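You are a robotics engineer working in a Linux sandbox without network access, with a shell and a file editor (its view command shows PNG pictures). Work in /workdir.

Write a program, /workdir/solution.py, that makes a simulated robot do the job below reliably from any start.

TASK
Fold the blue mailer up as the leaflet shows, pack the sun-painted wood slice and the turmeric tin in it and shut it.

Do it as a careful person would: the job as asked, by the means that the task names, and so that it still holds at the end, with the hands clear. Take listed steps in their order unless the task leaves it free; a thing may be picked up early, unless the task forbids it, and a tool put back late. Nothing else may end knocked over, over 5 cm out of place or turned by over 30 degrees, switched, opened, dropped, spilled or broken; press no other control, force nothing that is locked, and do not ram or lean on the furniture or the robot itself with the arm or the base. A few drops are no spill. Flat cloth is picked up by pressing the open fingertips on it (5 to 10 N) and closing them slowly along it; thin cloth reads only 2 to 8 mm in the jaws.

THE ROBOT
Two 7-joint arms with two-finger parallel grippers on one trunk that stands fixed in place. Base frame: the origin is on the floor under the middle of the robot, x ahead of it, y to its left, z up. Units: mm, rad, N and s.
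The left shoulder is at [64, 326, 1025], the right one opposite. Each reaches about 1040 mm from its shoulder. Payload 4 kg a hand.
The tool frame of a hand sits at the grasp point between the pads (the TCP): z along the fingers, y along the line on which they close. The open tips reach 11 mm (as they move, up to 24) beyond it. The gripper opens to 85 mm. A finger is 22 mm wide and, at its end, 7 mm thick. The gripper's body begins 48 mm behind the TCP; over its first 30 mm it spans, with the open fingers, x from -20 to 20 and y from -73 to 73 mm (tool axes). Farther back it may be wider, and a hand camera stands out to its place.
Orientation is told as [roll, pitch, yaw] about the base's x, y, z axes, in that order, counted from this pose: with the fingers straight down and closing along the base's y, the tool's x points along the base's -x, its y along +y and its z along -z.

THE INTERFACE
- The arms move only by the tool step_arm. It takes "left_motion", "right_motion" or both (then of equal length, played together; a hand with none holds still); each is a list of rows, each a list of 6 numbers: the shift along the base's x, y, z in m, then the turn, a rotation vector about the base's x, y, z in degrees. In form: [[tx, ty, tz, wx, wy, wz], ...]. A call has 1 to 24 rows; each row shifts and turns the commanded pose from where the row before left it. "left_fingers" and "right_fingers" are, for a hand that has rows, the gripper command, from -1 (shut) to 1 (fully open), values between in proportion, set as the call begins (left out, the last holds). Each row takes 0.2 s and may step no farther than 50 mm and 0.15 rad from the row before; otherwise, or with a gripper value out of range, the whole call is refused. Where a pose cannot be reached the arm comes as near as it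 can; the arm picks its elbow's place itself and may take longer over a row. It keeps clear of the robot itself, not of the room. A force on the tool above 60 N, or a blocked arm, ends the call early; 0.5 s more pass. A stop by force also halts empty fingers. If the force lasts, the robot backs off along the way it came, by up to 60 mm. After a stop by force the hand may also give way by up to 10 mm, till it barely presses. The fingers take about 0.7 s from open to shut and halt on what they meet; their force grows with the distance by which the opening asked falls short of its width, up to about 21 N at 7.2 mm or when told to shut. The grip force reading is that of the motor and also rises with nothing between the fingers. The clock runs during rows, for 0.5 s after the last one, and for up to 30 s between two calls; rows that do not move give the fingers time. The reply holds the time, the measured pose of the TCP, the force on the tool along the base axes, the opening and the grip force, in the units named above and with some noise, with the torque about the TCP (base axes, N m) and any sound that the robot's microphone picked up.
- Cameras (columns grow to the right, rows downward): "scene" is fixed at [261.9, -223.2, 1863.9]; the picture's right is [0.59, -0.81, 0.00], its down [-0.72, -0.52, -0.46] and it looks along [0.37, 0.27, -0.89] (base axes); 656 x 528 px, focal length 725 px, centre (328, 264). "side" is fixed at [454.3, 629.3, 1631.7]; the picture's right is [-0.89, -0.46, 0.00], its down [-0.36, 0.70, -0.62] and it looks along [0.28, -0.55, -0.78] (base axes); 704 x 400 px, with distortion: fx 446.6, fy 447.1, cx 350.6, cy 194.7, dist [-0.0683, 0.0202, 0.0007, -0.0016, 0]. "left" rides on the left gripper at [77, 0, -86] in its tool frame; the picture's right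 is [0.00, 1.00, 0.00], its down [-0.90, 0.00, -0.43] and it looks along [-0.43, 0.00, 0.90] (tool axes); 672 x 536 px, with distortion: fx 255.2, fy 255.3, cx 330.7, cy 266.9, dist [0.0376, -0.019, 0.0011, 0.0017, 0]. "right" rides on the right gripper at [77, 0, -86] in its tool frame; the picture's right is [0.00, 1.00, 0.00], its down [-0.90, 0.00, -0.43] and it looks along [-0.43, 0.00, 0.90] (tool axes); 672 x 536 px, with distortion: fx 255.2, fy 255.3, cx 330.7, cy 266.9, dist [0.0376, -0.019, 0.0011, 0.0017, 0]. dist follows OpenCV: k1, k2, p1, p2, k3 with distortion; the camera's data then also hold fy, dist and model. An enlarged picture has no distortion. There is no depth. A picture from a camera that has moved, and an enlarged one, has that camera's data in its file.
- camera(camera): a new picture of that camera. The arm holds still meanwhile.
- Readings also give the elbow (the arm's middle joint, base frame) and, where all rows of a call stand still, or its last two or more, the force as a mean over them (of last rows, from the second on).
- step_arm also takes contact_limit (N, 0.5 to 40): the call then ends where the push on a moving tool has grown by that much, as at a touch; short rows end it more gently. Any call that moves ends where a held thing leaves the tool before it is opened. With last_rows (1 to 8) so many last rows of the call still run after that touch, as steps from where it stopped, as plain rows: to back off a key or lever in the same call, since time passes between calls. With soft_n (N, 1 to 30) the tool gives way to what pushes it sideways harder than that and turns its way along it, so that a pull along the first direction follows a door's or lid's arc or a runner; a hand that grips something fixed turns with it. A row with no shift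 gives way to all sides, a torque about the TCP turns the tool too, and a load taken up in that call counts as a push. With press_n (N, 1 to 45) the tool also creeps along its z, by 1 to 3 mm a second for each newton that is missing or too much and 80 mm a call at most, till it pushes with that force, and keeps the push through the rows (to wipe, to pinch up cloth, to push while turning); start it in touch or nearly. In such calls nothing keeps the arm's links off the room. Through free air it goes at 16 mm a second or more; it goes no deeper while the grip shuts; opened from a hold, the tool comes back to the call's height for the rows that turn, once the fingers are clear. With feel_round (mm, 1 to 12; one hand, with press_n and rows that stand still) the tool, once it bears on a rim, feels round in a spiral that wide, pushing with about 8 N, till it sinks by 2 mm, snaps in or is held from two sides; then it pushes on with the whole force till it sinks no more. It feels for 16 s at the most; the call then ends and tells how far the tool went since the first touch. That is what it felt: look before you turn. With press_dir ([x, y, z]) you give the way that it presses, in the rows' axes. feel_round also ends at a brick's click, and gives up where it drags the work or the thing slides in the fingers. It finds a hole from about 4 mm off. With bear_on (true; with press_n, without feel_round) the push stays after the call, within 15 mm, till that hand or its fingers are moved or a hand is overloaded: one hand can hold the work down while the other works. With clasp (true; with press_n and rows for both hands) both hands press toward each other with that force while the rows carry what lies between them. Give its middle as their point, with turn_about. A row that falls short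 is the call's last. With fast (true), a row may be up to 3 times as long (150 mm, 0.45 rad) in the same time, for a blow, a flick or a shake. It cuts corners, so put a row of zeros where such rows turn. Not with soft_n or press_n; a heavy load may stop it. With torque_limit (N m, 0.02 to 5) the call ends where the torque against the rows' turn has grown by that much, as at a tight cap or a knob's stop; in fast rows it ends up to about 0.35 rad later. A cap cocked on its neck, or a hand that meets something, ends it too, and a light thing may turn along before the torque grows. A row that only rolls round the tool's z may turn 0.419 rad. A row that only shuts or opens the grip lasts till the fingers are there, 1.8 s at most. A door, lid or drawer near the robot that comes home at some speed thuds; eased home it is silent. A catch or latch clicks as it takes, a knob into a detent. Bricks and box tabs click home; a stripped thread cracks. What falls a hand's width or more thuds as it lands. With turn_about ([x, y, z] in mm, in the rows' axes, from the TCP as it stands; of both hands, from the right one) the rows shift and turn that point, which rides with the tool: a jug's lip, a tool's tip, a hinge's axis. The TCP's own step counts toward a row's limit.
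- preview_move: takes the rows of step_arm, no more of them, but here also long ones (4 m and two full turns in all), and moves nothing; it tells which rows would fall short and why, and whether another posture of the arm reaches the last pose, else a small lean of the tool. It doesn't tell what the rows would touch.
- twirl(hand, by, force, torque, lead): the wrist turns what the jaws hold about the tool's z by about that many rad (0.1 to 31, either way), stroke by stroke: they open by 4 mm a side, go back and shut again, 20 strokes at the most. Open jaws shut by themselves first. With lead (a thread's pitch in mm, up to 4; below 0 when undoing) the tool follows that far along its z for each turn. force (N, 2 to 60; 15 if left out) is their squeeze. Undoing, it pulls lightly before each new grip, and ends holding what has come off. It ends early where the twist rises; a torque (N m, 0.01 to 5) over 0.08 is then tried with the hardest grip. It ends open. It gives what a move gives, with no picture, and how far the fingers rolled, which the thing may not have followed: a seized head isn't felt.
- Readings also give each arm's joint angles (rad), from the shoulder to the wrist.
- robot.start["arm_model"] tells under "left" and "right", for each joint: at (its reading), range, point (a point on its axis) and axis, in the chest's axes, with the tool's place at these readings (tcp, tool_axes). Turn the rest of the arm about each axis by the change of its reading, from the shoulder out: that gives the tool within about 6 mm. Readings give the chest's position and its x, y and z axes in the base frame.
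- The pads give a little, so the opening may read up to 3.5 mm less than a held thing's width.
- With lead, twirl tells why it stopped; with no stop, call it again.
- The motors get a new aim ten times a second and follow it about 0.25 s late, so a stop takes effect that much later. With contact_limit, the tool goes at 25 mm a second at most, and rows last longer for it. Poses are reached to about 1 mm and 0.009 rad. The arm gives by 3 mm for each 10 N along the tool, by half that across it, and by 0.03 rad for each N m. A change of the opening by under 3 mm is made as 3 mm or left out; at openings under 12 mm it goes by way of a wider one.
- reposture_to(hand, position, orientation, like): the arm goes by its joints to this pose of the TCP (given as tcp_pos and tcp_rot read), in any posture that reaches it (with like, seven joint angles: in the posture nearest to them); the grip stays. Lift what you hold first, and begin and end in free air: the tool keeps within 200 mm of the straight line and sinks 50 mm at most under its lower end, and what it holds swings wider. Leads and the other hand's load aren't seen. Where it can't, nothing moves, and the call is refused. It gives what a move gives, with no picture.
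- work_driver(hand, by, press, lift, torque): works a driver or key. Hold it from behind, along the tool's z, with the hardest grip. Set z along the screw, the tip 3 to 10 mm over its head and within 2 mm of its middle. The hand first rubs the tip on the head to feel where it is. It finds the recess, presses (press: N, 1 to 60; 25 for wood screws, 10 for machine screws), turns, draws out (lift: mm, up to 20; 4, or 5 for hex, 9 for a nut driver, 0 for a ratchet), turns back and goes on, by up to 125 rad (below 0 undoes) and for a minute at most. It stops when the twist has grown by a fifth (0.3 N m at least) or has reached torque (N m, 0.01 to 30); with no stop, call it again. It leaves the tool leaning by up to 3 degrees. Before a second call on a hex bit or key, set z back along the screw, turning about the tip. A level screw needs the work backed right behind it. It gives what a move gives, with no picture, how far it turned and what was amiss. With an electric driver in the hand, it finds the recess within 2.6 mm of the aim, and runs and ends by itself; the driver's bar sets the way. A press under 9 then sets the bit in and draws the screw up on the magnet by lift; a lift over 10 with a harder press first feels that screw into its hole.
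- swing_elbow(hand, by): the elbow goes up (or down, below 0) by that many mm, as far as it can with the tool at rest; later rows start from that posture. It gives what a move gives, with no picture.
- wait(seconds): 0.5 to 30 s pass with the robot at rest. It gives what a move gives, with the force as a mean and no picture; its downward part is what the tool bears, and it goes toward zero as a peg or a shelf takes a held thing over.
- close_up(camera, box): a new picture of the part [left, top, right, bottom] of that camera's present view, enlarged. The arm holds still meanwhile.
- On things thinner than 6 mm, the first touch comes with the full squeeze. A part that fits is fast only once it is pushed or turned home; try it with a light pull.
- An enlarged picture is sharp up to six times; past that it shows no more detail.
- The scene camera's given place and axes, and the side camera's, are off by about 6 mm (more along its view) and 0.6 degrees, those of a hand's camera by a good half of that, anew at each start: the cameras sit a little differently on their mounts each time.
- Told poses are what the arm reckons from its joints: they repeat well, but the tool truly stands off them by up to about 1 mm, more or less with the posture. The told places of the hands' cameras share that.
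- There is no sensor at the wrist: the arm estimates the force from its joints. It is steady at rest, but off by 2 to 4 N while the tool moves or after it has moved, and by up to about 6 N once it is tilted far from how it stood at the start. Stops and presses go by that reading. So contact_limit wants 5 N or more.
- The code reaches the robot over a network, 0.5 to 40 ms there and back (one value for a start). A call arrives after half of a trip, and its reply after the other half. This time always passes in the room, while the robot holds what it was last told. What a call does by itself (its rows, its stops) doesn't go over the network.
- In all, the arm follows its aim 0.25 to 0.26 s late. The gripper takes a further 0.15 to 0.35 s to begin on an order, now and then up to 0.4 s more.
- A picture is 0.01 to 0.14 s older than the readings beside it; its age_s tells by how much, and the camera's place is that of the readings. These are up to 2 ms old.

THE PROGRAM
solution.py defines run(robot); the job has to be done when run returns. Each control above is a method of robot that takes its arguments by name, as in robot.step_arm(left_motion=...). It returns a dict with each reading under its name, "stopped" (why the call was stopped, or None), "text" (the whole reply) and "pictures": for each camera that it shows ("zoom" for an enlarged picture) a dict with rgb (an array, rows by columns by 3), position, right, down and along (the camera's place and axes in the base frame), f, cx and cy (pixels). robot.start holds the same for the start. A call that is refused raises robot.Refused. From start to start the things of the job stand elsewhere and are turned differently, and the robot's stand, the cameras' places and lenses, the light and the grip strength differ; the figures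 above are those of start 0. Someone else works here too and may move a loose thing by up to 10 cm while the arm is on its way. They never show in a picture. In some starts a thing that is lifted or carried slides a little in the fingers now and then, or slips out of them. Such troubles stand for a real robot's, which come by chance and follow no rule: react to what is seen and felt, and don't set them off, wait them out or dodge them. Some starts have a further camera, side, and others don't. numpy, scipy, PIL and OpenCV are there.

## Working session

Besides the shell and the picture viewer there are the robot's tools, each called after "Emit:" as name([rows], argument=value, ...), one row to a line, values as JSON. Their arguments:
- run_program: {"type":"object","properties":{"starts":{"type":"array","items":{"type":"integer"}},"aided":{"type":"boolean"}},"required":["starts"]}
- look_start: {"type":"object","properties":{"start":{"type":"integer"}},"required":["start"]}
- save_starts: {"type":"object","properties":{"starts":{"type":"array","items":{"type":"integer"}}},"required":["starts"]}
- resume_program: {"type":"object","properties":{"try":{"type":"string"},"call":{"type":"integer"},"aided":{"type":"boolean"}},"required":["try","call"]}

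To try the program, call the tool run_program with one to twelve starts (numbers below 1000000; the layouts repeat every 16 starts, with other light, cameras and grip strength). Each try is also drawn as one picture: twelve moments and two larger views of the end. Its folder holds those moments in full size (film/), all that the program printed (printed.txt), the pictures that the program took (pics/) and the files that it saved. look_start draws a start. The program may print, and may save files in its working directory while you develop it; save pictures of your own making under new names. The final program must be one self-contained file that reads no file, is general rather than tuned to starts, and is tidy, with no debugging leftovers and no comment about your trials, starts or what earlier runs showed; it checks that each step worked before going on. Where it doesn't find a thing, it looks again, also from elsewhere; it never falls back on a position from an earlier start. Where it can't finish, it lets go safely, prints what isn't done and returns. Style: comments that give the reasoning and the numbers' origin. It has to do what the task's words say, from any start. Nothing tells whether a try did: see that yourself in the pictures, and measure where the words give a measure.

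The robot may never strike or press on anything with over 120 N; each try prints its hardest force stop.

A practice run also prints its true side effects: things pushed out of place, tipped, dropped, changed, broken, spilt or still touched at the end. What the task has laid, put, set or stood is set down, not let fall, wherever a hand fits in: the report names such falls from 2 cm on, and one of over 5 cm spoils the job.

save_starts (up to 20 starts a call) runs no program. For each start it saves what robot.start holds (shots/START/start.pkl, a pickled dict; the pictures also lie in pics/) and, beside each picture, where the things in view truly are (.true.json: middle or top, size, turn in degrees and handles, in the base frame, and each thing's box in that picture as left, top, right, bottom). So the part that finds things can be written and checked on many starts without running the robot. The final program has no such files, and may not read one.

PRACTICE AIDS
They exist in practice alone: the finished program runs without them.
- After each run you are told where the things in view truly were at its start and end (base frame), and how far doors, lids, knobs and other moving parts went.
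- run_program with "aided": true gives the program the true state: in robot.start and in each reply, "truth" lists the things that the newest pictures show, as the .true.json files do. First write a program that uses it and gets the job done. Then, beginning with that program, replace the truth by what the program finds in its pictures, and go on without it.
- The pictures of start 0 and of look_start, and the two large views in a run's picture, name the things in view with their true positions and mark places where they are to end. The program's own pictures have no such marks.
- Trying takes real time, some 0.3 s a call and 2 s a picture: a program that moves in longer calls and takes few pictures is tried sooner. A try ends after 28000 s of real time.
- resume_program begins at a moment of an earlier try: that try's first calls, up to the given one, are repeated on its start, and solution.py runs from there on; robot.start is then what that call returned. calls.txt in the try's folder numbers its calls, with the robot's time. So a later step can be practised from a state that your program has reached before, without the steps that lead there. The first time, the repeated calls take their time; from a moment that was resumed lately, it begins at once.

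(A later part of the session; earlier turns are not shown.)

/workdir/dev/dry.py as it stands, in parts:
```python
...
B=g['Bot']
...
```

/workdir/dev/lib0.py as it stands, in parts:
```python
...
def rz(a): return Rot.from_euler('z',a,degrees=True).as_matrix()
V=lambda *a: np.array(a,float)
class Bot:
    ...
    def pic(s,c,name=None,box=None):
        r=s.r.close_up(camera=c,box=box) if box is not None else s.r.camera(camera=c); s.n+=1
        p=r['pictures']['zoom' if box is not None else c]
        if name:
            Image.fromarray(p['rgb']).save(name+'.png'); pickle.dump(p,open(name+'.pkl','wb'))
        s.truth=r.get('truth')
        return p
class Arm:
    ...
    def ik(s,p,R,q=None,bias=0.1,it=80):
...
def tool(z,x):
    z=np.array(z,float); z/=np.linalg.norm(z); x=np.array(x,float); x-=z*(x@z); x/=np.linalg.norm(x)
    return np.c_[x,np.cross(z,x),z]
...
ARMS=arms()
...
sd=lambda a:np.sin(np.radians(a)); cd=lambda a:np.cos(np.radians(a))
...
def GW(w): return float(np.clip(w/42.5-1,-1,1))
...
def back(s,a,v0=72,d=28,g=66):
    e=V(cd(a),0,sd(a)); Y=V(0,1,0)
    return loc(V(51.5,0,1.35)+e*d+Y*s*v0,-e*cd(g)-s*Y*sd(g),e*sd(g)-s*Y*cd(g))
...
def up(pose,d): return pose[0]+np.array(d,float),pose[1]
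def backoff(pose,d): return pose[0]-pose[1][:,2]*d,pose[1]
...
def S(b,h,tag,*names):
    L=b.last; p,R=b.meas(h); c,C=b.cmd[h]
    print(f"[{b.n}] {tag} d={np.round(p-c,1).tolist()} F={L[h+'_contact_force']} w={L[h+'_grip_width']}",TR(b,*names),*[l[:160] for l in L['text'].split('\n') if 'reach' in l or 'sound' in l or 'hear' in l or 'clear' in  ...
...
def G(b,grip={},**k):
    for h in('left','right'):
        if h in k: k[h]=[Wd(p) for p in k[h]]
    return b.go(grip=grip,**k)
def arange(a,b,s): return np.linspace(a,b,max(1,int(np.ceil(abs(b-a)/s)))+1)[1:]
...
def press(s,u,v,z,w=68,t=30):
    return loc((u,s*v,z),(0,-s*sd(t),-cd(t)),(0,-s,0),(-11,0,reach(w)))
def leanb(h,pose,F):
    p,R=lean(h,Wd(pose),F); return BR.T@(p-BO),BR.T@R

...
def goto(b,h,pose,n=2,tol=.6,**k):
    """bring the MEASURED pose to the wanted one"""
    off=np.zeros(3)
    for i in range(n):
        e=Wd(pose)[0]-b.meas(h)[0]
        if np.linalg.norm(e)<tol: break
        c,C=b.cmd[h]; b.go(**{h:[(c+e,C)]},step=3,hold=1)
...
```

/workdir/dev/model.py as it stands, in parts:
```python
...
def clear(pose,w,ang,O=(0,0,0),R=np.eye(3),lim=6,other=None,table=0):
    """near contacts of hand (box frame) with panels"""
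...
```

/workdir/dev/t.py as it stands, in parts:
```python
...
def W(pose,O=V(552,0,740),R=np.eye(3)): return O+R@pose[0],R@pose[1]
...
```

```bash
cd /workdir; cat dev/e1.py; cat dev/model.py; cat dev/t.py; cat dev/dry.py
```

```text
NOMINAL=[(570,7,1),(570,0,20)]
def run(robot):
    global BO,BR
    b=Bot(robot); FW='front wall'; BW='back wall'; setf(563,7,1)
    P=lambda a: front(-1,a,45,38,52); E=lambda a:edgepress(1,a)
    G(b,left=[up(E(138),(0,0,10))]); G(b,left=[E(138),E(141)],step=3,hold=1); S(b,'left','touch',FW)
    G(b,right=[P(138)],grip={'right':GW(13)},hold=4); S(b,'left','opened',FW)
    G(b,right=[up(P(138),V(-cd(138),0,sd(138))*20+V(0,-50,0)),up(P(120),(0,-90,50))],step=15); S(b,'left','alone',FW)
    G(b,left=[E(a) for a in arange(141,156,3)],hold=1); S(b,'left','pressed',FW)
    goto(b,'left',E(156),n=3); S(b,'left','pressed',FW,'left front ear')
    G(b,left=[E(140),E(125),up(E(110),(-10,0,25))],step=20,hold=1); S(b,'left','off',FW,'left front ear'); sync(b,'left')
    G(b,left=[press(1,0,260,170)]); setbox(b); a=angs(b)[FW]
    G(b,right=[up(P(a),(0,0,45))],grip={'right':GW(40)}); G(b,right=[P(a)],step=10); G(b,right=[P(a)],grip={'right':-1},hold=3); S(b,'right','shut',FW)
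    G(b,right=[P(70),up(P(55),(0,0,6))],step=8); setf(585,0,20)
    G(b,right=[up(P(55),(0,0,6)),up(P(35),(0,0,25))],step=10,turn=.06,hold=1); S(b,'right','lifted',FW,BW)
    T=angs(b)['blue mailer']; T=T[2] if type(T) is tuple else 24
    B=lambda a,t,h=0: up(tilt(back(1,a,76,38,55),t),(0,0,h))
    G(b,left=[backoff(B(0,T,25),75)],grip={'left':GW(40)},hold=1); S(b,'left','near',FW,BW,'lid'); jst(b,'left')
    G(b,left=[B(0,T,25)],step=15,hold=1); S(b,'left','in',FW,BW,'left back ear')
    G(b,left=[B(0,T,25)],grip={'left':-1},hold=3); S(b,'left','shut',FW,BW,'left back ear')
    Q=up(P(35),(0,0,25))
    G(b,right=[Q],grip={'right':GW(50)},hold=3); S(b,'left','alone',FW,BW)
    G(b,right=[up(Q,(-40,0,30)),up(P(70),(0,-170,130))],step=20); S(b,'left','alone',FW,BW)
    G(b,left=[B(0,30,4)],step=8,turn=.06,hold=1); S(b,'left','down',FW,BW)
    G(b,left=[B((30-t)*1.7,t,t/10) for t in arange(30,0,2.5)],hold=1); S(b,'left','flat',FW,BW)
    K=lambda a:presser(-1,1,a,d=72,v0=15)
    G(b,left=[B(a,0) for a in arange(51,138,4)],hold=1); S(b,'left',138,FW,BW,'left front ear','lid')
    G(b,right=[up(K(138),(20,-150,120)),up(K(138),(20,0,60)),up(K(138),(5,0,8))],grip={'right':-1}); G(b,right=[K(138),K(141)],step=3,hold=1); S(b,'right','touch',BW,'lid')
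    G(b,left=[B(138,0)],grip={'left':GW(13)},hold=4); S(b,'right','opened',BW,'lid')
    G(b,left=[backoff(B(138,0),90)],step=15); S(b,'right','alone',BW,'lid')
    G(b,right=[K(a) for a in arange(141,157,3)],hold=1); S(b,'right','pressed',BW,'lid',FW)
    goto(b,'right',K(157),n=3); S(b,'right','pressed',BW,'lid',FW,'right back ear')
    b.pic('left','l1')
    G(b,right=[K(140),K(125),up(K(110),(10,-10,0)),up(K(95),(25,-40,0))],step=20,hold=1); S(b,'right','off',BW,'lid',FW,'right back ear')
    b.pic('left','l2'); b.pic('scene','s1')
import numpy as np, cv2
from scipy.spatial.transform import Rotation as Rot
TH=2.7
def _sym(half): return half+[(u,-v) for u,v in half[::-1]]
def _panels():
    notch=[(-110.5+11*np.cos(a),11*np.sin(a)) for a in np.radians([0,30,60,90])]
    P={'base':(None,None,None,_sym([(-51.5,83),(51.5,83)])),
       'front':('base',(-51.5,0),(0,1),_sym(notch+[(-110.5,80.3),(-51.5,80.3)])),
       'back':('base',(51.5,0),(0,-1),_sym([(51.5,80.3),(110.5,80.3)])),
       'lid':('back',(110.5,0),(0,-1),_sym([(110.5,72.4),(209.5,72.4)])),
       'tuck':('lid',(209.5,0),(0,-1),_sym([(209.5,67.3),(241,67.3),(249.6,64.9),(256.5,59.9),(260.4,53),(262,45)]))}
    ear=[(54.1,79),(54.1,123.1),(58,127),(92.1,127),(106.4,102.4),(108,79)]
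    for s,n in((1,'L'),(-1,'R')):
        m=lambda pts:[(u,s*v) for u,v in pts]
        P['fear'+n]=('front',(0,s*79),(s,0),m([(-u,v) for u,v in ear]))
        P['bear'+n]=('back',(0,s*79),(s,0),m(ear))
        P['outer'+n]=('base',(0,s*83),(s,0),m([(-52.4,83),(-52.4,142),(52.4,142),(52.4,83)]))
        P['top'+n]=('outer'+n,(0,s*142),(s,0),m([(-48.8,142),(-48.8,149),(48.8,149),(48.8,142)]))
        P['inner'+n]=('top'+n,(0,s*149),(s,0),m([(-48.8,149),(-45.6,205.6),(45.6,205.6),(48.8,149)]))
        P['wing'+n]=('lid',(0,s*71),(s,0),m([(112.3,71),(113.8,79.7),(118.8,89.5),(127.1,100.4),(139.5,111.3),(154.3,121.6),(184.9,121.6),(202.4,71)]))
    return P
PANELS=_panels()
def frames(ang,O=(0,0,0),R=np.eye(3)):
    F={}
    for n,(par,h,ax,_) in PANELS.items():
        if par is None: F[n]=(np.array(R),np.array(O,float)+R@np.array([0,0,TH/2])); continue
        Q=Rot.from_rotvec(np.r_[ax,0]*np.radians(ang.get(n,0.))).as_matrix(); h=np.r_[h,0.]; Rp,tp=F[par]
        F[n]=(Rp@Q,tp+Rp@(h-Q@h))
    return F
def _samples(poly,d=3.):
    poly=np.array(poly,float); out=[]
    for a,b in zip(poly,np.roll(poly,-1,0)):
        k=max(1,int(np.linalg.norm(b-a)/1.5)); out+=[a+(b-a)*i/k for i in range(k)]
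    c=poly.astype(np.float32)
    out+=[(u,v) for u in np.arange(poly[:,0].min(),poly[:,0].max(),d) for v in np.arange(poly[:,1].min(),poly[:,1].max(),d) if cv2.pointPolygonTest(c,(u,v),False)>0]
    return np.c_[np.array(out),np.zeros(len(out))]
SAMP={n:_samples(p[3]) for n,p in PANELS.items()}
def tipz(w): return 24-57.2+np.sqrt(57.5**2-(w/2-5.7)**2)
def hand_prims(w):
    """boxes (name, centre, R, half) in tool frame"""
    t=tipz(w); B=[]; I=np.eye(3)
    def box(n,x,y,z): B.append((n,np.array([np.mean(x),np.mean(y),np.mean(z)]),I,np.abs([np.diff(x)[0],np.diff(y)[0],np.diff(z)[0]])/2))
    def link(n,a,b,r,hx):
        a=np.array(a,float);b=np.array(b,float);d=b-a;L=np.linalg.norm(d);d/=L
        B.append((n,np.r_[0,(a+b)/2],np.array([[1,0,0],[0,d[1],d[0]],[0,-d[0],d[1]]]),np.array([hx,r,L/2+r*.7])))
    th=.8*(1-w/85)
    for s,n in((1,'+'),(-1,'-')):
        box('pad'+n,(-11,11),(s*w/2,s*(w/2+6.5)),(t-37.5,t))
        box('fol'+n,(-11,11),(s*(w/2+6),s*(w/2+13)),(t-40,t-6))
        j=(s*(w/2+7.5),t-44.5); c=(s*(w/2+25.5),t-51); d=(s*(30.6+31.5*np.cos(th)+3.8*np.sin(th)),-83.7+31.5*np.sin(th)-3.8*np.cos(th))
        link('knu'+n,j,c,6.5,14); link('cou'+n,c,d,6,12); link('dri'+n,d,(s*30.6,-83.7),7,12); link('spr'+n,(s*13.2,-77.7),j,5.5,19.5)
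    box('palm',(-20,20),(-38,38),(-100,-55)); box('palm',(-20,20),(-10,10),(-60,-48))
    box('blk',(-54,-30),(-17,17),(-122,-82)); box('cam',(65,100),(-15,15),(-117,-82)); box('vis',(38,80),(-45,45),(-166,-130))
    return B
CYL=[('body',38,-140,-90),('wrist',47,-350,-135)]
def hand_dist(X,pose,w):
    p,R=pose; Y=(X-p)@R; D=[];N=[]
    for n,c,Q,h in hand_prims(w):
        q=np.abs((Y-c)@Q)-h; D.append(np.linalg.norm(np.maximum(q,0),axis=1)+np.minimum(q.max(1),0)); N.append(n)
    for n,r,a,b in CYL:
        q=np.c_[np.hypot(Y[:,0],Y[:,1])-r,np.abs(Y[:,2]-(a+b)/2)-(b-a)/2]; D.append(np.linalg.norm(np.maximum(q,0),axis=1)+np.minimum(q.max(1),0)); N.append(n)
    return np.array(D),N
CORN=np.array([[i,j,k] for i in(-1,1) for j in(-1,1) for k in(-1,1)],float)
def hand_pts(pose,w):
    p,R=pose; out=[];N=[]
    g=np.array([[i,j,k] for i in(-1,0,1) for j in(-1,0,1) for k in(-1,0,1)],float)
    for n,c,Q,h in hand_prims(w): out.append((g*h)@Q.T+c); N+=[n]*27
    for n,r,a,b in CYL:
        q=[(r*np.cos(t),r*np.sin(t),z) for t in np.arange(12)*np.pi/6 for z in np.linspace(a,b,5)]; out.append(q); N+=[n]*60
    return np.vstack(out)@R.T+p,N
def clear(pose,w,ang,O=(0,0,0),R=np.eye(3),lim=6,other=None,table=0):
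    """near contacts of hand (box frame) with panels"""
    out=[]
    for n,(Q,t) in frames(ang,O,R).items():
        D,N=hand_dist(SAMP[n]@Q.T+t,pose,w); d=D.min(1)-TH/2
        for i in np.argsort(d)[:2]:
            if d[i]<lim: out.append(f'{n}/{N[i]}:{d[i]:.1f}')
    X,N=hand_pts(pose,w); i=X[:,2].argmin()
    if X[i,2]-table<lim: out.append(f'table/{N[i]}:{X[i,2]-table:.1f}')
    if other is not None:
        D,M=hand_dist(X,*other); a,b=np.unravel_index(D.argmin(),D.shape); out.append(f'other {N[b]}/{M[a]}:{D.min():.0f}')
    return ' '.join(out)
def draw(ang,hands=(),O=(0,0,0),R=np.eye(3),views=((180,0),(90,0),(180,90),(215,30)),S=1.1,size=440,c=(0,0,90)):
    ims=[]
    for az,el in views:
        a,e=np.radians([az,el]); n=np.array([np.cos(a)*np.cos(e),np.sin(a)*np.cos(e),np.sin(e)]); r=np.array([-np.sin(a),np.cos(a),0]); up=np.cross(n,r)
        im=np.full((size,size,3),255,np.uint8); L=[]
        for k,(Q,t) in frames(ang,O,R).items():
            X=np.c_[PANELS[k][3],np.zeros(len(PANELS[k][3]))]@Q.T+t; L.append((X,(120,170,240),0))
        for (pose,w),col in zip(hands,((200,90,90),(90,170,90))):
            p,Rt=pose
            for _,cc,Q,h in hand_prims(w): L.append((((CORN*h)@Q.T+cc)@Rt.T+p,col,1))
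            for _,rr,a0,b0 in CYL: L.append((np.array([(rr*np.cos(t),rr*np.sin(t),z) for t in np.arange(12)*np.pi/6 for z in(a0,b0)])@Rt.T+p,col,1))
        cv2.line(im,(0,int(size/2+S*c[2]*up[2])),(size,int(size/2+S*c[2]*up[2])),(200,200,200))
        for X,col,hull in sorted(L,key=lambda l:l[0].mean(0)@n):
            q=(np.c_[(X-c)@r,-(X-c)@up]*S+size/2).astype(np.int32); q=cv2.convexHull(q) if hull else q
            o=im.copy(); cv2.fillPoly(o,[q],col); im=cv2.addWeighted(im,.4,o,.6,0); cv2.polylines(im,[q],True,(0,0,0))
        ims.append(im)
    return np.hstack(ims)
import sys; sys.path.insert(0,'/workdir/dev')
from lib0 import *; from model import *
def loc(p,z,x,off=(0,0,24)):
    R=tool(z,x); return np.array(p,float)-R@np.array(off,float),R
np.set_printoptions(precision=2,suppress=True,linewidth=170)
def W(pose,O=V(552,0,740),R=np.eye(3)): return O+R@pose[0],R@pose[1]
def ikpath(h,poses,O=V(552,0,740),every=1):
    q=None
    for i,p in enumerate(poses):
        q,e=ARMS[h].ik(*W(p,O),q=q)
        if i%every==0: print(h,i,q,round(e,1),ARMS[h].fk(q)[2][[3,5]].round(0).tolist())
def front(s,a,v0=40,d=33,g=30):
    e=V(-cd(a),0,sd(a)); Y=V(0,1,0)
    return loc(V(-51.5,0,1.35)+e*d+Y*s*v0,-e*cd(g)-s*Y*sd(g),e*sd(g)-s*Y*cd(g))
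def back(s,a,v0=72,d=22,g=62):
    e=V(cd(a),0,sd(a)); Y=V(0,1,0)
    return loc(V(51.5,0,1.35)+e*d+Y*s*v0,-e*cd(g)-s*Y*sd(g),e*sd(g)-s*Y*cd(g))
def tilt(pose,t,c=V(-51.5,0,0)):
    Q=ry(-t); return c+Q@(pose[0]-c),Q@pose[1]
# kinematic dry run: python3 dev/dry.py [run call]  (joint state from q=... in env)
import sys,os,pickle,numpy as np
src=open('/workdir/solution.py').read(); g={'__name__':'sol'}; exec(src,g)
Rot=g['Rot']; ARMS=g['ARMS']; R0=g['R0']
class Fake:
    class Refused(Exception): pass
    def __init__(s):
        s.start=pickle.load(open('/workdir/shots/0/start.pkl','rb')); s.st=dict(s.start); s.n=0
        s.q={h:np.array(s.start[h+'_joint angles']) for h in ARMS}; s.c={h:(np.array(s.start[h+'_tcp_pos']),g['rpy'](s.start[h+'_tcp_rot'])) for h in ARMS}
        if os.path.exists('/tmp/dry_in.pkl') and len(sys.argv)>1: s.q,s.c=pickle.load(open('/tmp/dry_in.pkl','rb'))[int(sys.argv[1])]; s.n=int(sys.argv[1])
        s.log={}; s.start=s.rep()
    def rep(s):
        for h in ARMS:
            s.st[h+'_tcp_pos']=list(s.c[h][0]); s.st[h+'_tcp_rot']=list(Rot.from_matrix(s.c[h][1]@R0.T).as_euler('xyz')); s.st[h+'_joint angles']=list(s.q[h])
        s.st.update(text='',stopped=None,truth=[],pictures={}); s.log[s.n]=(dict(s.q),dict(s.c)); return dict(s.st)
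    def step_arm(s,**k):
        s.n+=1
        for h in ARMS:
            worst=None
            for r in k.get(h+'_motion',[]):
                p,R=s.c[h]; s.c[h]=(p+np.array(r[:3])*1000,Rot.from_rotvec(np.radians(r[3:])).as_matrix()@R)
                if not any(r): continue
                q,e=ARMS[h].ik(*s.c[h],q=s.q[h],it=20,bias=.05); s.q[h]=q; L=ARMS[h].lim
                m=np.minimum(q-L[:,0],L[:,1]-q); m[3]=min(q[3]-.35,2.53-q[3])
                if worst is None or (m.min()-e/10)<worst[0]: worst=(m.min()-e/10,q.round(2).tolist(),round(e,1))
            if worst and worst[0]<.08: print('!! call',s.n,h,*worst)
        return s.rep()
    def reposture_to(s,hand,position,orientation,like):
        s.n+=1; s.c[hand]=(np.array(position),g['rpy'](orientation)); s.q[hand]=np.array(like); return s.rep()
    def wait(s,**k): return s.rep()
f=Fake()
B=g['Bot']
def pic(s,*a,**k): s.n+=1; s.r.n+=1
B.pic=pic
for n in ('S','st','say','jst'): g[n]=lambda *a,**k:None
nominal=iter(g.get('NOMINAL',[]))
def setbox(b):
    x,y,t=next(nominal,(*g['BO'][:2],0)); g['BO']=np.array([x,y,740.]); g['BR']=g['rz'](t)
g['setbox']=setbox
import collections; g['angs']=lambda b: collections.defaultdict(lambda:90.)
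g['run'](f); print('dry calls',f.n)
if len(sys.argv)<=1: pickle.dump(f.log,open('/tmp/dry_in.pkl','wb'))
else:
    old=pickle.load(open('/tmp/dry_in.pkl','rb')); old.update(f.log); pickle.dump(old,open('/tmp/dry_in.pkl','wb'))
```

View /workdir/start0/pics/000_scene.png

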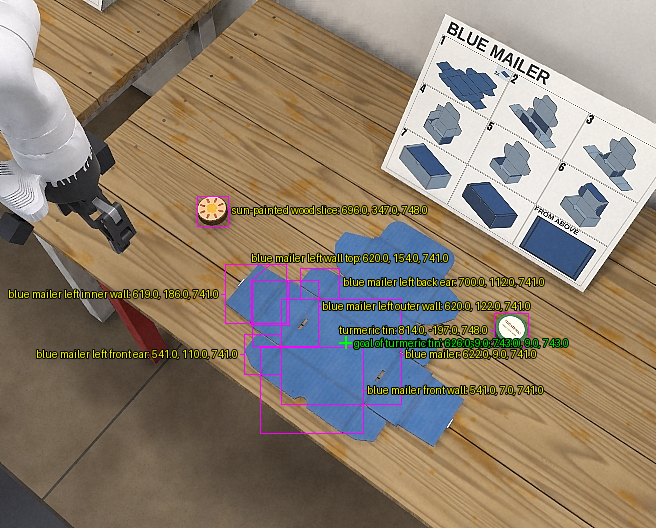

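```bash
cd /workdir; ls -t pics | head -40; ls runs; cat runs/021*/printed.txt | head -60; ls runs/021*; cat shots/0/pics/000_scene.true.json | head -c 5000
```

```text
m.png
m2.png
blank.png
leaf.png
all_scene.png
002_start0
003_start0
004_start0
005_start0
006_start0
007_start0
008_start0
009_start0
010_start0
011_start0
012_start0
013_start0
014_start0
015_start0
016_start0
017_start0
018_start0
019_start0
020_start0
021_start0
[2] 50 d=[0.2, -1.4, 0.4] F=[-1.7, -1.4, 2.1] w=3.2 front wall=49.9 box=[564.0, 4.0, 742.0],1.0,0
[4] lifted d=[0.1, -0.7, -0.2] F=[-3.5, 0.3, -2.5] w=3.2 front wall=42.8 back wall=-0.1 box=[569.0, -2.0, 796.0],20.0,12
[5] near d=[-1.2, 0.7, 0.6] F=[1.4, 2.3, -1.3] w=40.0 front wall=42.8 back wall=None lid=0.1 box=[569.0, -2.0, 796.0],20.0,12
[5]  t=67.9 q=[-0.31, 1.59, -0.22, 0.52, -0.99, 1.88, 0.77] d=1.5 0.3
[7] in d=[-1.1, 0.5, 0.9] F=[1.1, 1.7, 0.2] w=40.0 front wall=42.8 back wall=-0.1 left back ear=1.0 box=[569.0, -2.0, 796.0],20.0,12
[8] shut d=[-1.0, 0.6, 0.9] F=[0.9, 1.6, 0.2] w=3.2 front wall=42.8 back wall=-0.8 left back ear=-0.8 box=[569.0, -2.0, 796.0],20.0,12
[10] alone d=[-1.1, 0.5, 0.5] F=[1.1, 1.8, 0.4] w=3.2 front wall=58.8 back wall=-1.2 box=[569.0, -2.0, 795.0],20.0,12
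[11] alone d=[-1.1, 0.6, 0.6] F=[0.7, 2.3, 0.3] w=3.2 front wall=None back wall=-1.2 box=[569.0, -2.0, 795.0],20.0,13
[12] down d=[-1.3, 0.3, 0.3] F=[1.9, 0.6, -1.4] w=3.2 front wall=58.8 back wall=-1.2 box=[563.0, -4.0, 771.0],21.0,31
[13] flat d=[-1.6, 0.3, 1.6] F=[1.9, 1.2, 3.0] w=3.2 front wall=58.9 back wall=47.2 box=[568.0, -3.0, 744.0],20.0,2
[14] 138 d=[-1.0, 0.3, 1.7] F=[4.0, 2.2, 1.8] w=3.2 front wall=59.5 back wall=135.9 left front ear=-1.3 lid=0.0 box=[566.0, -3.0, 743.0],19.0,1
[17] 77 d=[-0.6, 0.3, 0.9] F=[0.0, 1.0, -1.5] w=2.7 front wall=59.9 back wall=76.2 box=[569.0, -3.0, 743.0],20.0,1
[19] out d=[-1.3, 0.7, 0.9] F=[1.2, 0.2, -0.2] w=24.8 front wall=None back wall=67.0 left back ear=0.1 left front ear=-1.3 lid=-0.0 box=[569.0, -3.0, 742.0],20.0,0
calls.txt
film
film.png
l1.pkl
l1.png
l2.pkl
l2.png
pics
printed.txt
r1.pkl
r1.png
s1.pkl
s1.png
s2.pkl
s2.png
solution.py
{"time_s": 0.0, "things": [{"name": "blue mailer", "centre": [622.0, 9.0, 741.0], "size": [166.0, 103.0, 3.0], "yaw": -89.0, "tilt": 0, "foot_top_z": [740.0, 743.0], "box": [281, 299, 401, 404]}, {"name": "sun-painted wood slice", "centre": [696.0, 347.0, 748.0], "size": [54.0, 54.0, 16.0], "yaw": -61.0, "tilt": 0, "foot_top_z": [740.0, 756.0], "box": [197, 196, 228, 226]}, {"name": "blue mailer inside", "top": [626.0, 9.0, 743.0], "size": [122.0, 76.0], "yaw": -89.0}, {"name": "turmeric tin", "centre": [814.0, -197.0, 748.0], "size": [53.0, 53.0, 17.0], "yaw": -102.0, "tilt": 0, "foot_top_z": [740.0, 757.0], "box": [494, 313, 528, 347]}, {"name": "blue mailer left inner wall", "centre": [619.0, 186.0, 741.0], "handles": [[619.0, 208.0, 741.0]], "moves": "turns", "axis": [1.0, 0.01, 0.0], "pivot": [620.0, 158.0, 741.0], "now": -0.0, "shut_open": [90.0, 0.0], "box": [225, 264, 286, 323]}, {"name":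 "blue mailer left front ear", "centre": [541.0, 110.0, 741.0], "handles": [[544.0, 127.0, 741.0]], "moves": "turns", "axis": [1.0, 0.01, 0.0], "pivot": [539.0, 87.0, 741.0], "now": -0.0, "shut_open": [90.0, 0.0], "box": [244, 334, 281, 374]}, {"name": "blue mailer left wall top", "centre": [620.0, 154.0, 741.0], "moves": "turns", "axis": [1.0, 0.01, 0.0], "pivot": [620.0, 151.0, 741.0], "now": -0.0, "shut_open": [90.0, 0.0], "box": [251, 280, 289, 325]}, {"name": "blue mailer left outer wall", "centre": [620.0, 122.0, 741.0], "moves": "turns", "axis": [1.0, 0.01, 0.0], "pivot": [621.0, 92.0, 741.0], "now": -0.0, "shut_open": [90.0, 0.0], "box": [252, 280, 318, 346]}, {"name": "blue mailer front wall", "centre": [541.0, 7.0, 741.0], "moves": "turns", "axis": [-0.01, 1.0, 0.0], "pivot": [570.0, 8.0, 741.0], "now": 0.0, "shut_open": [90.0, 0.0], "box": [260, 347, 363, 433]}, {"name": "blue mailer left back ear", "centre": [700.0, 112.0, 741.0], "handles": [[696.0, 129.0, 741.0]], "moves": "turns", "axis": [1.0, 0.01, 0.0], "pivot": [702.0, 90.0, 741.0], "now": 0.0, "shut_open": [90.0, 0.0], "box": [300, 268, 339, 299]}]}
```

View /workdir/pics/leaf.png

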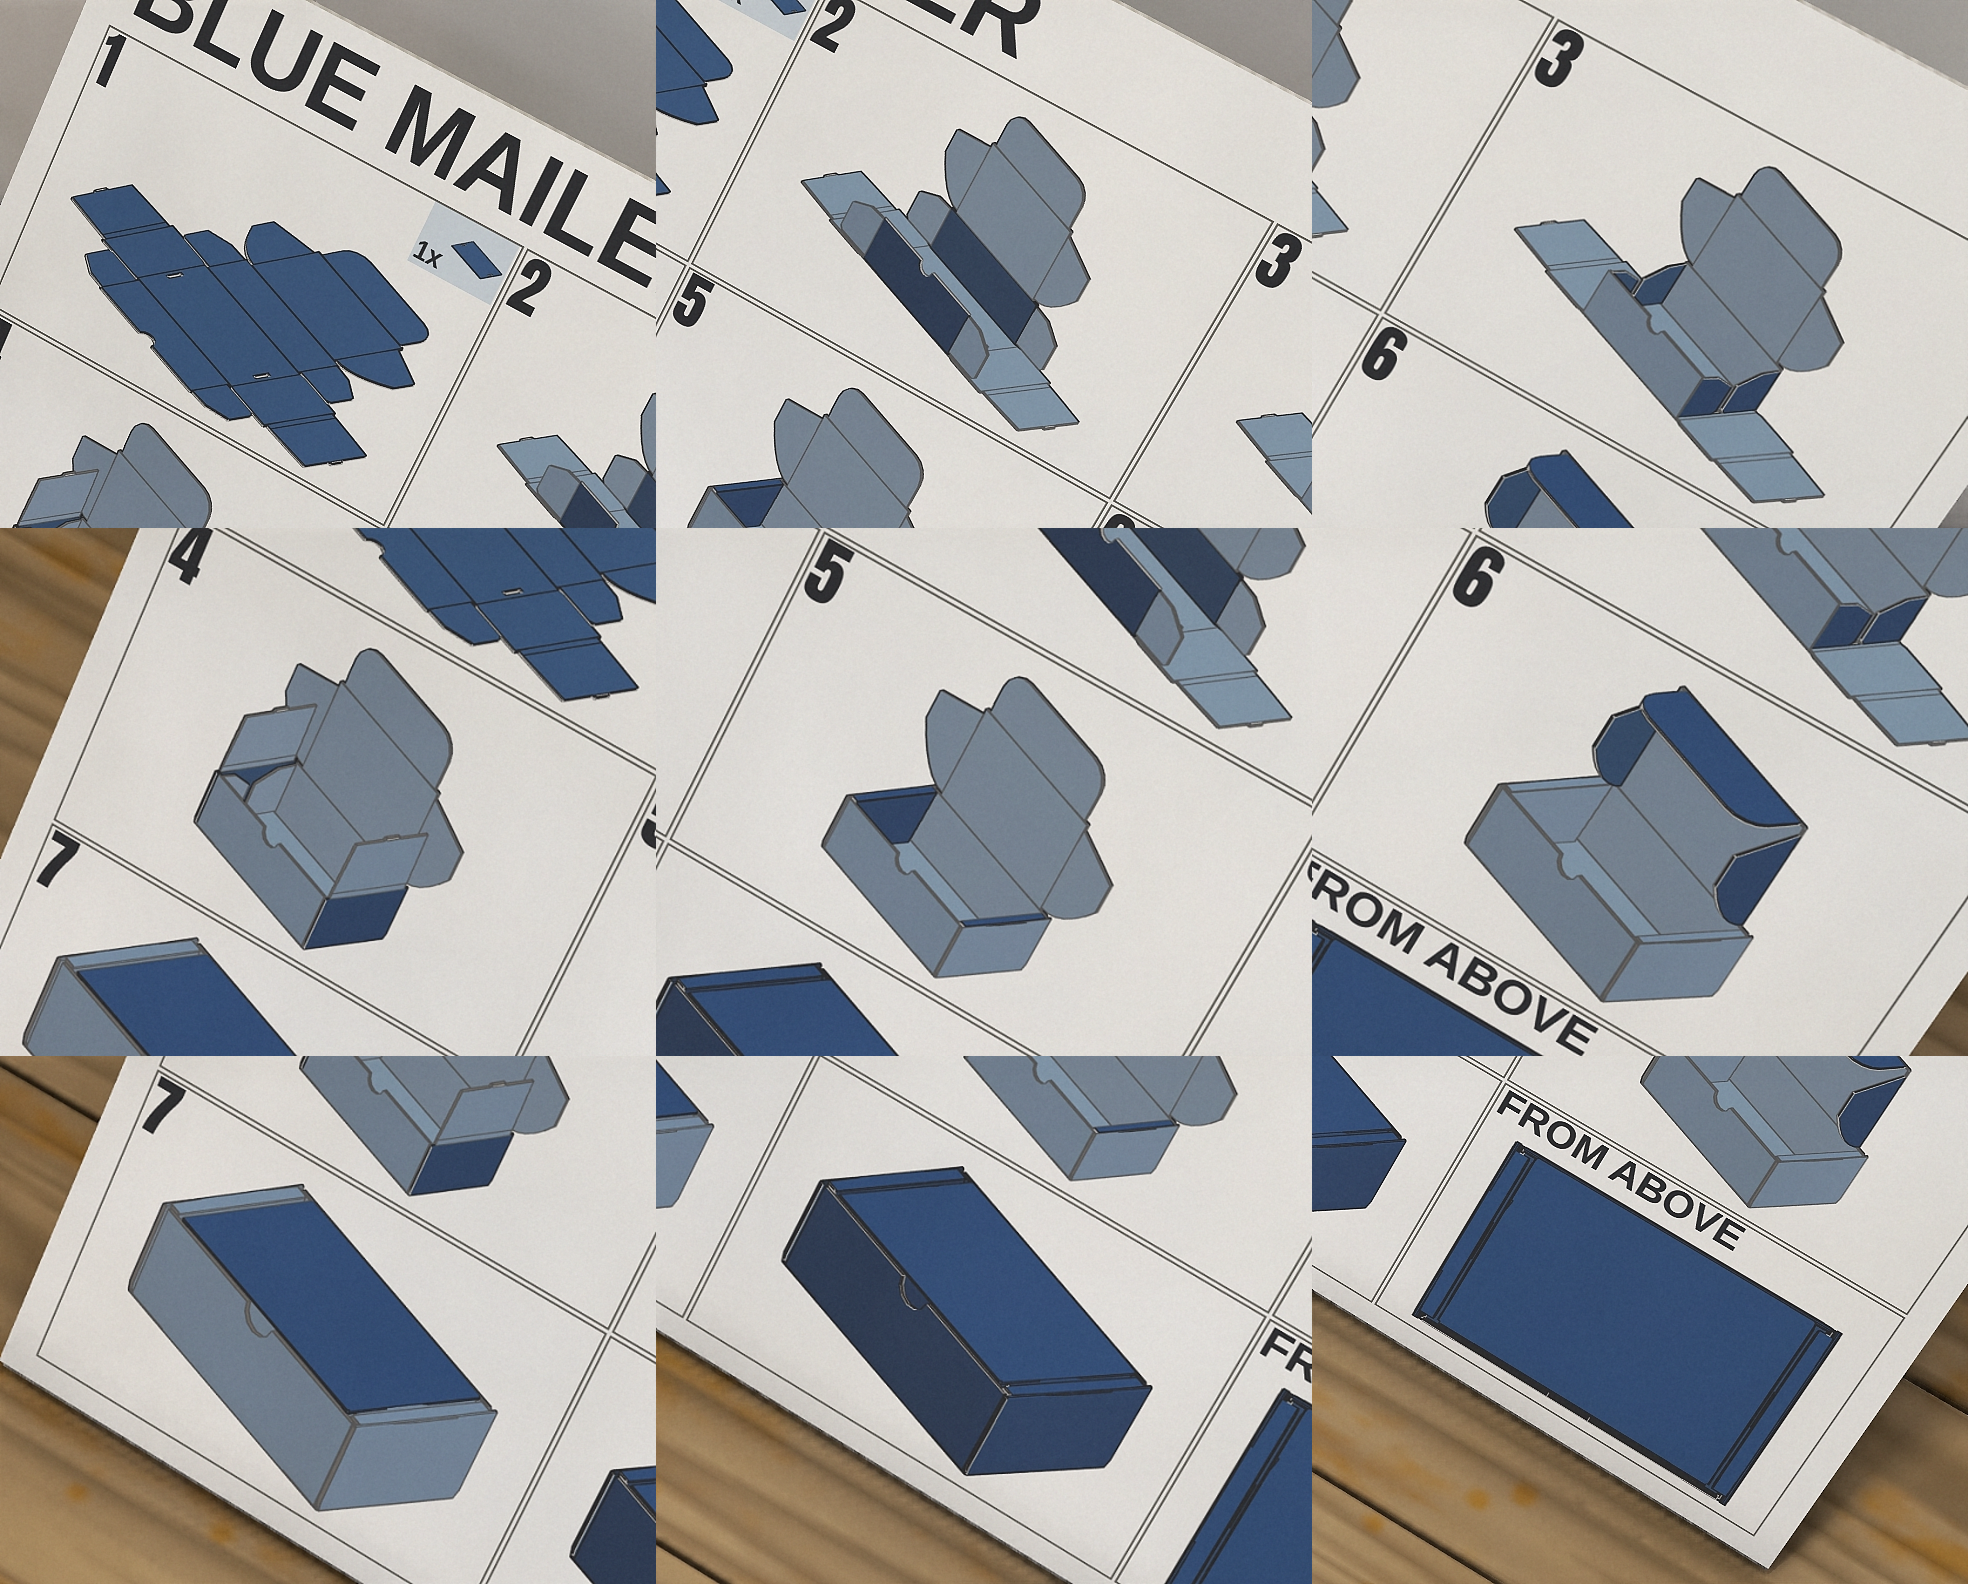

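View /workdir/runs/021_start0/film.png

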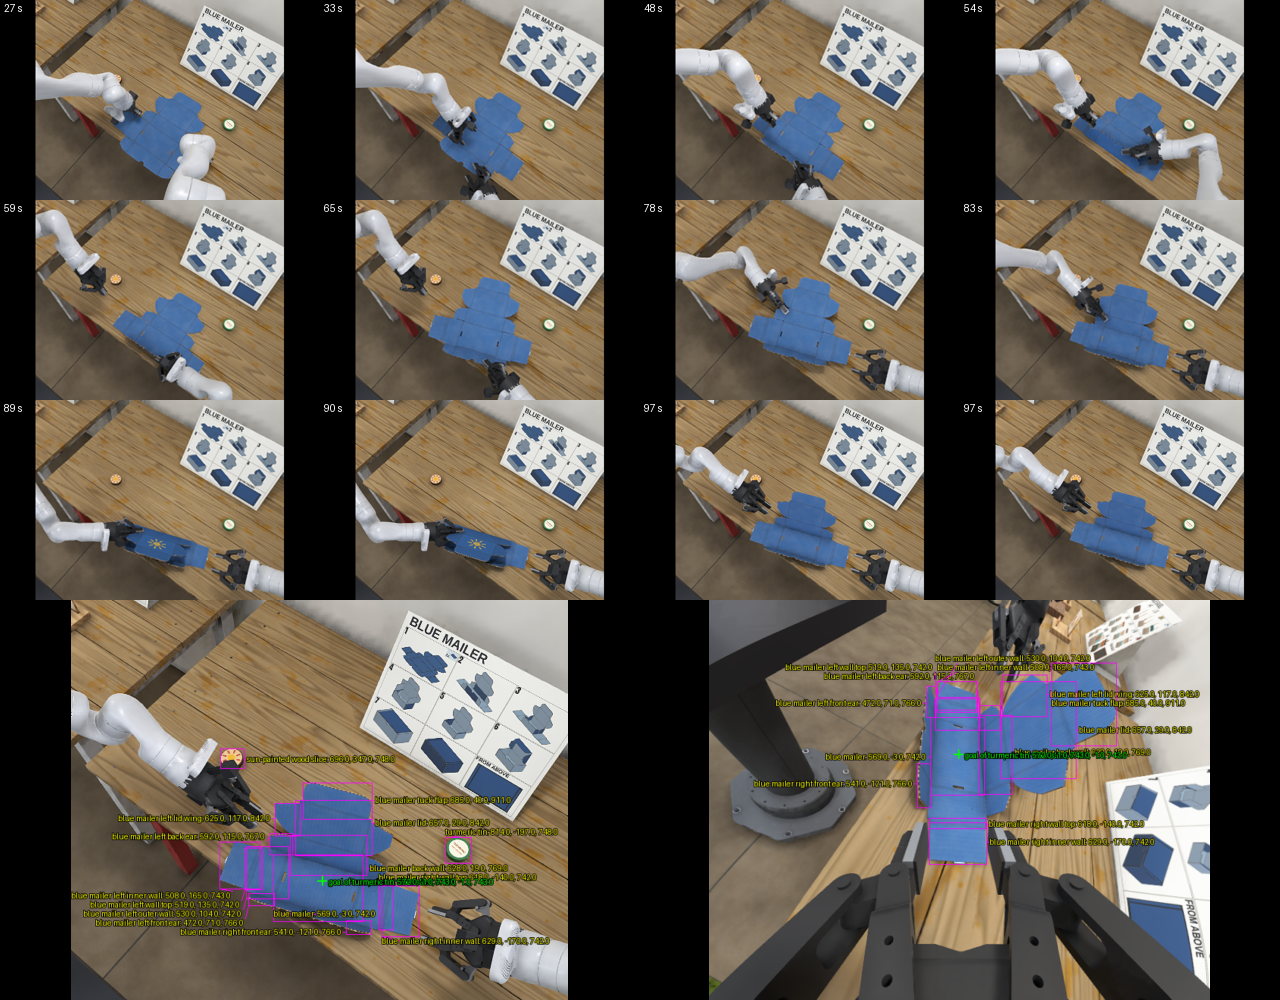

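```bash
cd /workdir; cat >> dev/lib0.py <<'E'
def lidpress(s,a,d=72,v0=15,t=25,k=0):
    """fingertip's front corner on the outer face of the back wall/lid at angle a; camera away from the robot"""
    e=V(cd(a),0,sd(a)); n=V(sd(a),0,-cd(a))
    R=tool((-sd(k),-s*sd(t),-cd(t)),(1,0,0)); c=V(-11,6.5*np.sign(-R[2,1]),24)
    return V(51.5,s*v0,1.35)+e*d+n*1.35-R@c,R
E
cat > /tmp/a.py <<'E'
exec(open('/workdir/dev/t.py').read())
from lib0 import front,back
Bk=lambda a: back(1,a,76,38,55)
for a,k in((138,0),(157,0),(125,10),(110,20),(95,30)):
    p=lidpress(-1,a,k=k); print(a,clear(p,0,{'back':a,'front':90},lim=12,other=(Bk(138),3)),ARMS['right'].ik(*W(p,V(585,0,740),rz(20))))
for d in(0,30,60,90):
    p=backoff(Bk(138),d); print(d,clear(p,13,{'back':138,'front':90},lim=12),ARMS['left'].ik(*W(p,V(585,0,740),rz(20))))
p=press(1,0,175,2.7,t=30); print(clear(p,68,{'back':138,'front':90},lim=22),ARMS['left'].ik(*W(p,V(585,0,740),rz(20))))
E
python3 /tmp/a.py; tail -5 runs/020_start0/calls.txt | cut -c1-150; cat runs/020_start0/printed.txt | head -20 | cut -c1-200
```

```text
138 back/pad+:8.4 back/fol+:11.0 lid/pad+:0.4 lid/pad-:2.0 other fol-/pad-:74 (array([ 0.12,  1.03, -0.44,  1.13, -0.07,  1.02,  0.03]), np.float64(3.03442774612795e-13))
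157 back/pad+:5.0 back/fol+:7.6 lid/pad+:0.3 lid/pad-:2.6 other fol-/pad-:71 (array([ 0.1 ,  1.03, -0.45,  1.21, -0.07,  0.95,  0.04]), np.float64(4.928808748885531e-13))
125 back/pad+:8.9 back/pad-:11.6 lid/pad+:0.4 lid/pad-:1.6 other pad-/pad-:76 (array([ 0.21,  1.19, -0.39,  0.7 , -0.08,  1.44,  0.01]), np.float64(2.884719893353788e-13))
110 back/pad+:9.8 lid/pad+:0.4 lid/pad-:1.0 other pad-/pad-:80 (array([ 0.38,  1.63, -0.32,  0.05, -0.12,  2.02, -0.06]), np.float64(47.23909350650791))
95 back/pad+:10.6 lid/pad+:0.3 lid/pad-:0.4 other pad-/pad-:86 (array([ 0.4 ,  1.69, -0.33,  0.05, -0.09,  2.02, -0.07]), np.float64(92.4098638164505))
0 base/fol+:6.8 base/pad+:8.3 back/pad-:5.1 back/pad+:5.1 lid/pad+:9.2 lid/pad-:9.2 fearL/cou+:0.5 fearL/palm:2.8 bearL/pad-:5.1 bearL/pad+:5.1 outerL/knu+:5.5 outerL/fol+:5.9 topL/cou+:5.2 topL/dri+:6.2 innerL/cou+:4.6 innerL/dri+:5.5 wingL/palm:4.3 wingL/palm:6.9 table/cou+:7.0 (array([ 0.02,  1.16, -0.15,  2.27, -2.59,  1.33, -1.92]), np.float64(1.0550160369716578e-12))
30 fearL/knu+:7.4 fearL/cou+:9.4 bearL/pad-:5.1 bearL/pad+:5.1 wingL/pad-:7.1 wingL/pad+:7.1 (array([ 0.  ,  1.14, -0.1 ,  2.35, -2.54,  1.4 , -1.91]), np.float64(4.005870627574127e-13))
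60 wingL/pad-:10.5 wingL/pad+:10.5 (array([-0.01,  1.13, -0.03,  2.43, -2.48,  1.48, -1.91]), np.float64(6.178342885757336e-13))
90  (array([-0.02,  1.12,  0.05,  2.51, -2.41,  1.56, -1.9 ]), np.float64(6.107458157579275e-13))
outerL/pad+:17.2 outerL/pad-:17.2 topL/pad+:12.7 topL/pad-:12.7 innerL/pad+:0.3 innerL/pad-:0.3 table/pad+:2.6 (array([-0.38,  0.91, -0.65,  1.96,  0.05,  0.18,  1.18]), np.float64(6.412917411221718e-13))
30 79.8 s step_arm
31 81.9 s step_arm
32 83.7 s step_arm
33 86.2 s step_arm
34 86.2 s camera
[1]  t=33.1 q=[-0.73, 1.8, -1.11, 2.32, -0.11, -0.63, 2.82] d=0.8 0.3
[2] hold d=[3.9, -2.1, 10.3] F=[0.9, 0.5, 17.2] w=70.5  box=[563.0, 7.0, 741.0],1.0,0
[4] ramp d=[-1.8, 0.6, -0.4] F=[-7.5, -1.6, -2.9] w=58.9 front wall=44.8 box=[564.0, 7.0, 741.0],1.0,0
[5] shut d=[2.5, 2.1, 0.0] F=[-0.6, 4.2, -0.6] w=3.2 front wall=47.1 box=[565.0, 8.0, 741.0],2.0,0
(held thing left)
[8] free d=[0.7, 0.6, 0.5] F=[-4.1, -0.1, 0.5] w=3.2 front wall=46.5 box=[564.0, 7.0, 742.0],2.0,0
[9] 138 d=[0.7, 1.0, 1.2] F=[-1.1, 0.4, 1.6] w=3.2 front wall=137.0 box=[564.0, 5.0, 742.0],1.0,0
[11] touch d=[-1.2, -0.1, -0.6] F=[0.1, 1.6, 4.7] w=0.0 front wall=137.4 box=[564.0, 5.0, 741.0],1.0,0
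[12] opened d=[-1.3, -0.3, 0.0] F=[-1.0, -0.3, 4.6] w=0.0 front wall=135.0 box=[566.0, 5.0, 741.0],1.0,0
[13] alone d=[-1.2, -0.1, -0.1] F=[-0.9, 0.2, 4.6] w=0.0 front wall=134.6 box=[566.0, 5.0, 741.0],0.0,0
[14] pressed d=[-1.4, 0.0, 4.6] F=[-4.1, 2.1, 9.6] w=0.0 front wall=139.4 box=[576.0, 5.0, 741.0],-2.0,0
[16] pressed d=[0.0, 0.4, 9.3] F=[-5.5, 4.3, 18.4] w=0.0 front wall=145.1 box=[576.0, 4.0, 741.0],-2.0,0
[17] back d=[-0.5, 0.2, -0.6] F=[3.0, 1.0, -0.8] w=0.0 front wall=88.9 box=[595.0, 3.0, 741.0],-3.0,0
[18] off d=[-1.2, -0.2, -0.4] F=[0.8, 1.4, -1.9] w=0.0 front wall=83.5 box=[598.0, 4.0, 742.0],-4.0,0
[22] shut d=[0.1, 1.0, -0.2] F=[-2.2, 0.3, -2.2] w=2.7 front wall=83.4 box=[598.0, 4.0, 742.0],-4.0,0
[24] carried d=[0.5, 0.7, 0.4] F=[-2.7, 0.7, -1.8] w=2.7 front wall=79.8 box=[570.0, 0.0, 742.0],15.0,0
[25] 55 d=[0.2, 0.9, 0.1] F=[-2.7, 1.3, -0.2] w=2.7 front wall=55.1 back wall=-0.0 box=[570.0, 0.0, 742.0],15.0,0
[26] 35 d=[0.5, 0.5, 0.3] F=[-3.6, 1.8, 0.7] w=3.2 front wall=48.2 back wall=-0.0 box=[568.0, 0.0, 754.0],15.0,13
[27] near d=[-0.5, 0.4, -0.5] F=[0.9, 1.4, -0.2] w=34.8 front wall=48.2 back wall=None lid=None box=[569.0, 0.0, 754.0],15.0,13
[27]  t=86.2 q=[-0.3, 1.27, -0.24, 0.94, -0.82, 1.6, 1.25] d=0.8 0.1
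```

```bash
cd /workdir; python3 - <<'E'
s=open('dev/e1.py').read()
i=s.index("    K=lambda a:presser")
s=s[:i]+'''    K=lambda a,**k:lidpress(-1,a,**k)
    G(b,left=[B(a,0) for a in arange(51,138,4)],hold=1); S(b,'left',138,FW,BW,'left front ear','lid')
    G(b,right=[up(K(138),(20,-150,120)),up(K(138),(20,0,60)),up(K(138),(5,0,8))],grip={'right':-1}); G(b,right=[K(138),K(141)],step=3,hold=1); S(b,'right','touch',BW,'lid')
    G(b,left=[B(138,0)],grip={'left':GW(13)},hold=4); S(b,'right','opened',BW,'lid')
    G(b,left=[backoff(B(138,0),60)],step=15); S(b,'right','alone',BW,'lid')
    H=press(1,0,180,2.7)
    G(b,left=[up(B(120,0),(0,100,50)),up(H,(0,10,50))]); G(b,left=[up(H,(0,0,10))],grip={'left':GW(68)}); G(b,left=[H,leanb('left',H,(0,0,-15))],step=5,hold=1); S(b,'left','held',BW,'lid')
    for a in (146,151,157):
        G(b,right=[K(a)],step=4,hold=1); goto(b,'right',K(a),n=2); S(b,'right',a,BW,'lid',FW,'right back ear')
    b.pic('scene','s0')
    G(b,right=[K(140),K(125,k=5,t=35),K(110,k=10,t=45,d=60),up(K(95,k=10,t=55,d=55),(0,0,0)),up(K(95,k=10,t=55,d=55),(25,-80,0))],step=20,hold=1); S(b,'right','off',BW,'lid',FW,'right back ear')
    G(b,left=[up(H,(0,0,30)),up(H,(0,40,120))]);S(b,'right','off',BW,'lid',FW,'right back ear')
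    b.pic('left','l2'); b.pic('scene','s1')
'''
open('dev/e1.py','w').write(s)
E
cat dev/lib0.py dev/e1.py > solution.py; python3 dev/dry.py 15
```

```text
!! call 47 right -31.466247178477975 [0.23, 1.81, -0.76, 0.05, -0.17, 2.02, 0.13] 311.7
dry calls 50
```

```bash
cd /workdir; python3 - <<'E'
s=open('dev/e1.py').read()
s=s.replace("K(125,k=5,t=35),K(110,k=10,t=45,d=60),up(K(95,k=10,t=55,d=55),(0,0,0)),up(K(95,k=10,t=55,d=55),(25,-80,0))","K(125,t=45,v0=30,d=60),K(110,t=65,d=50,v0=50),K(90,t=70,d=45,v0=60),up(K(90,t=70,d=45,v0=60),(15,-100,10))")
open('dev/e1.py','w').write(s)
E
cat dev/lib0.py dev/e1.py > solution.py; python3 dev/dry.py 15
```

```text
!! call 47 right -22.757773658555205 [0.15, 1.87, -1.05, 0.05, -0.15, 2.02, 0.24] 224.6
dry calls 50
```

```bash
cd /workdir; cat > /tmp/a.py <<'E'
exec(open('/workdir/dev/t.py').read())
K=lambda a,**k:lidpress(-1,a,**k)
for p in [K(140),K(125,t=45,v0=30,d=60),K(110,t=65,d=50,v0=50),K(90,t=70,d=45,v0=60),up(K(90,t=70,d=45,v0=60),(15,-100,10))]:
    w=W(p,V(585,0,740),rz(20)); c=w[0]-309*w[1][:,2]; print(c,np.linalg.norm(c-V(60,-330,1025)),ARMS['right'].ik(*w))
E
python3 /tmp/a.py
```

```text
[ 643.97 -138.   1093.21] 618.4939840013102 (array([ 0.12,  1.03, -0.44,  1.14, -0.07,  1.02,  0.03]), np.float64(4.813027360454351e-13))
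[ 701.65 -235.15 1031.34] 648.6566435719213 (array([-0.12,  1.25, -0.71,  0.97, -0.11,  1.15,  0.21]), np.float64(1.7470266831742428e-13))
[ 748.24 -312.04  935.42] 694.2742176720061 (array([-0.19,  1.54, -0.91,  0.66, -0.16,  1.42,  0.33]), np.float64(7.285445221601154e-13))
[ 771.78 -326.5   906.35] 721.6140785589554 (array([-0.12,  1.66, -0.95,  0.37, -0.18,  1.61,  0.33]), np.float64(2.891255784909728e-13))
[ 820.08 -415.34  916.35] 772.5359895832601 (array([ 0.1 ,  1.85, -1.05,  0.05, -0.12,  2.02,  0.26]), np.float64(132.67869621237114))
```

```bash
cd /workdir; python3 - <<'E'
s=open('dev/e1.py').read()
s=s.replace("K(110,t=65,d=50,v0=50),K(90,t=70,d=45,v0=60),up(K(90,t=70,d=45,v0=60),(15,-100,10))","K(110,t=65,d=50,v0=50),K(90,t=65,d=45,v0=60),up(K(90,t=65,d=45,v0=60),(6,-10,0)),up(K(90,t=35,d=45,v0=60),(6,-110,30))")
open('dev/e1.py','w').write(s)
E
cat dev/lib0.py dev/e1.py > solution.py; python3 dev/dry.py 15
```

```text
!! call 47 right 0.0008460872663168932 [-0.1, 1.61, -0.86, 0.35, -0.21, 1.61, 0.32] 0.0
dry calls 50
```

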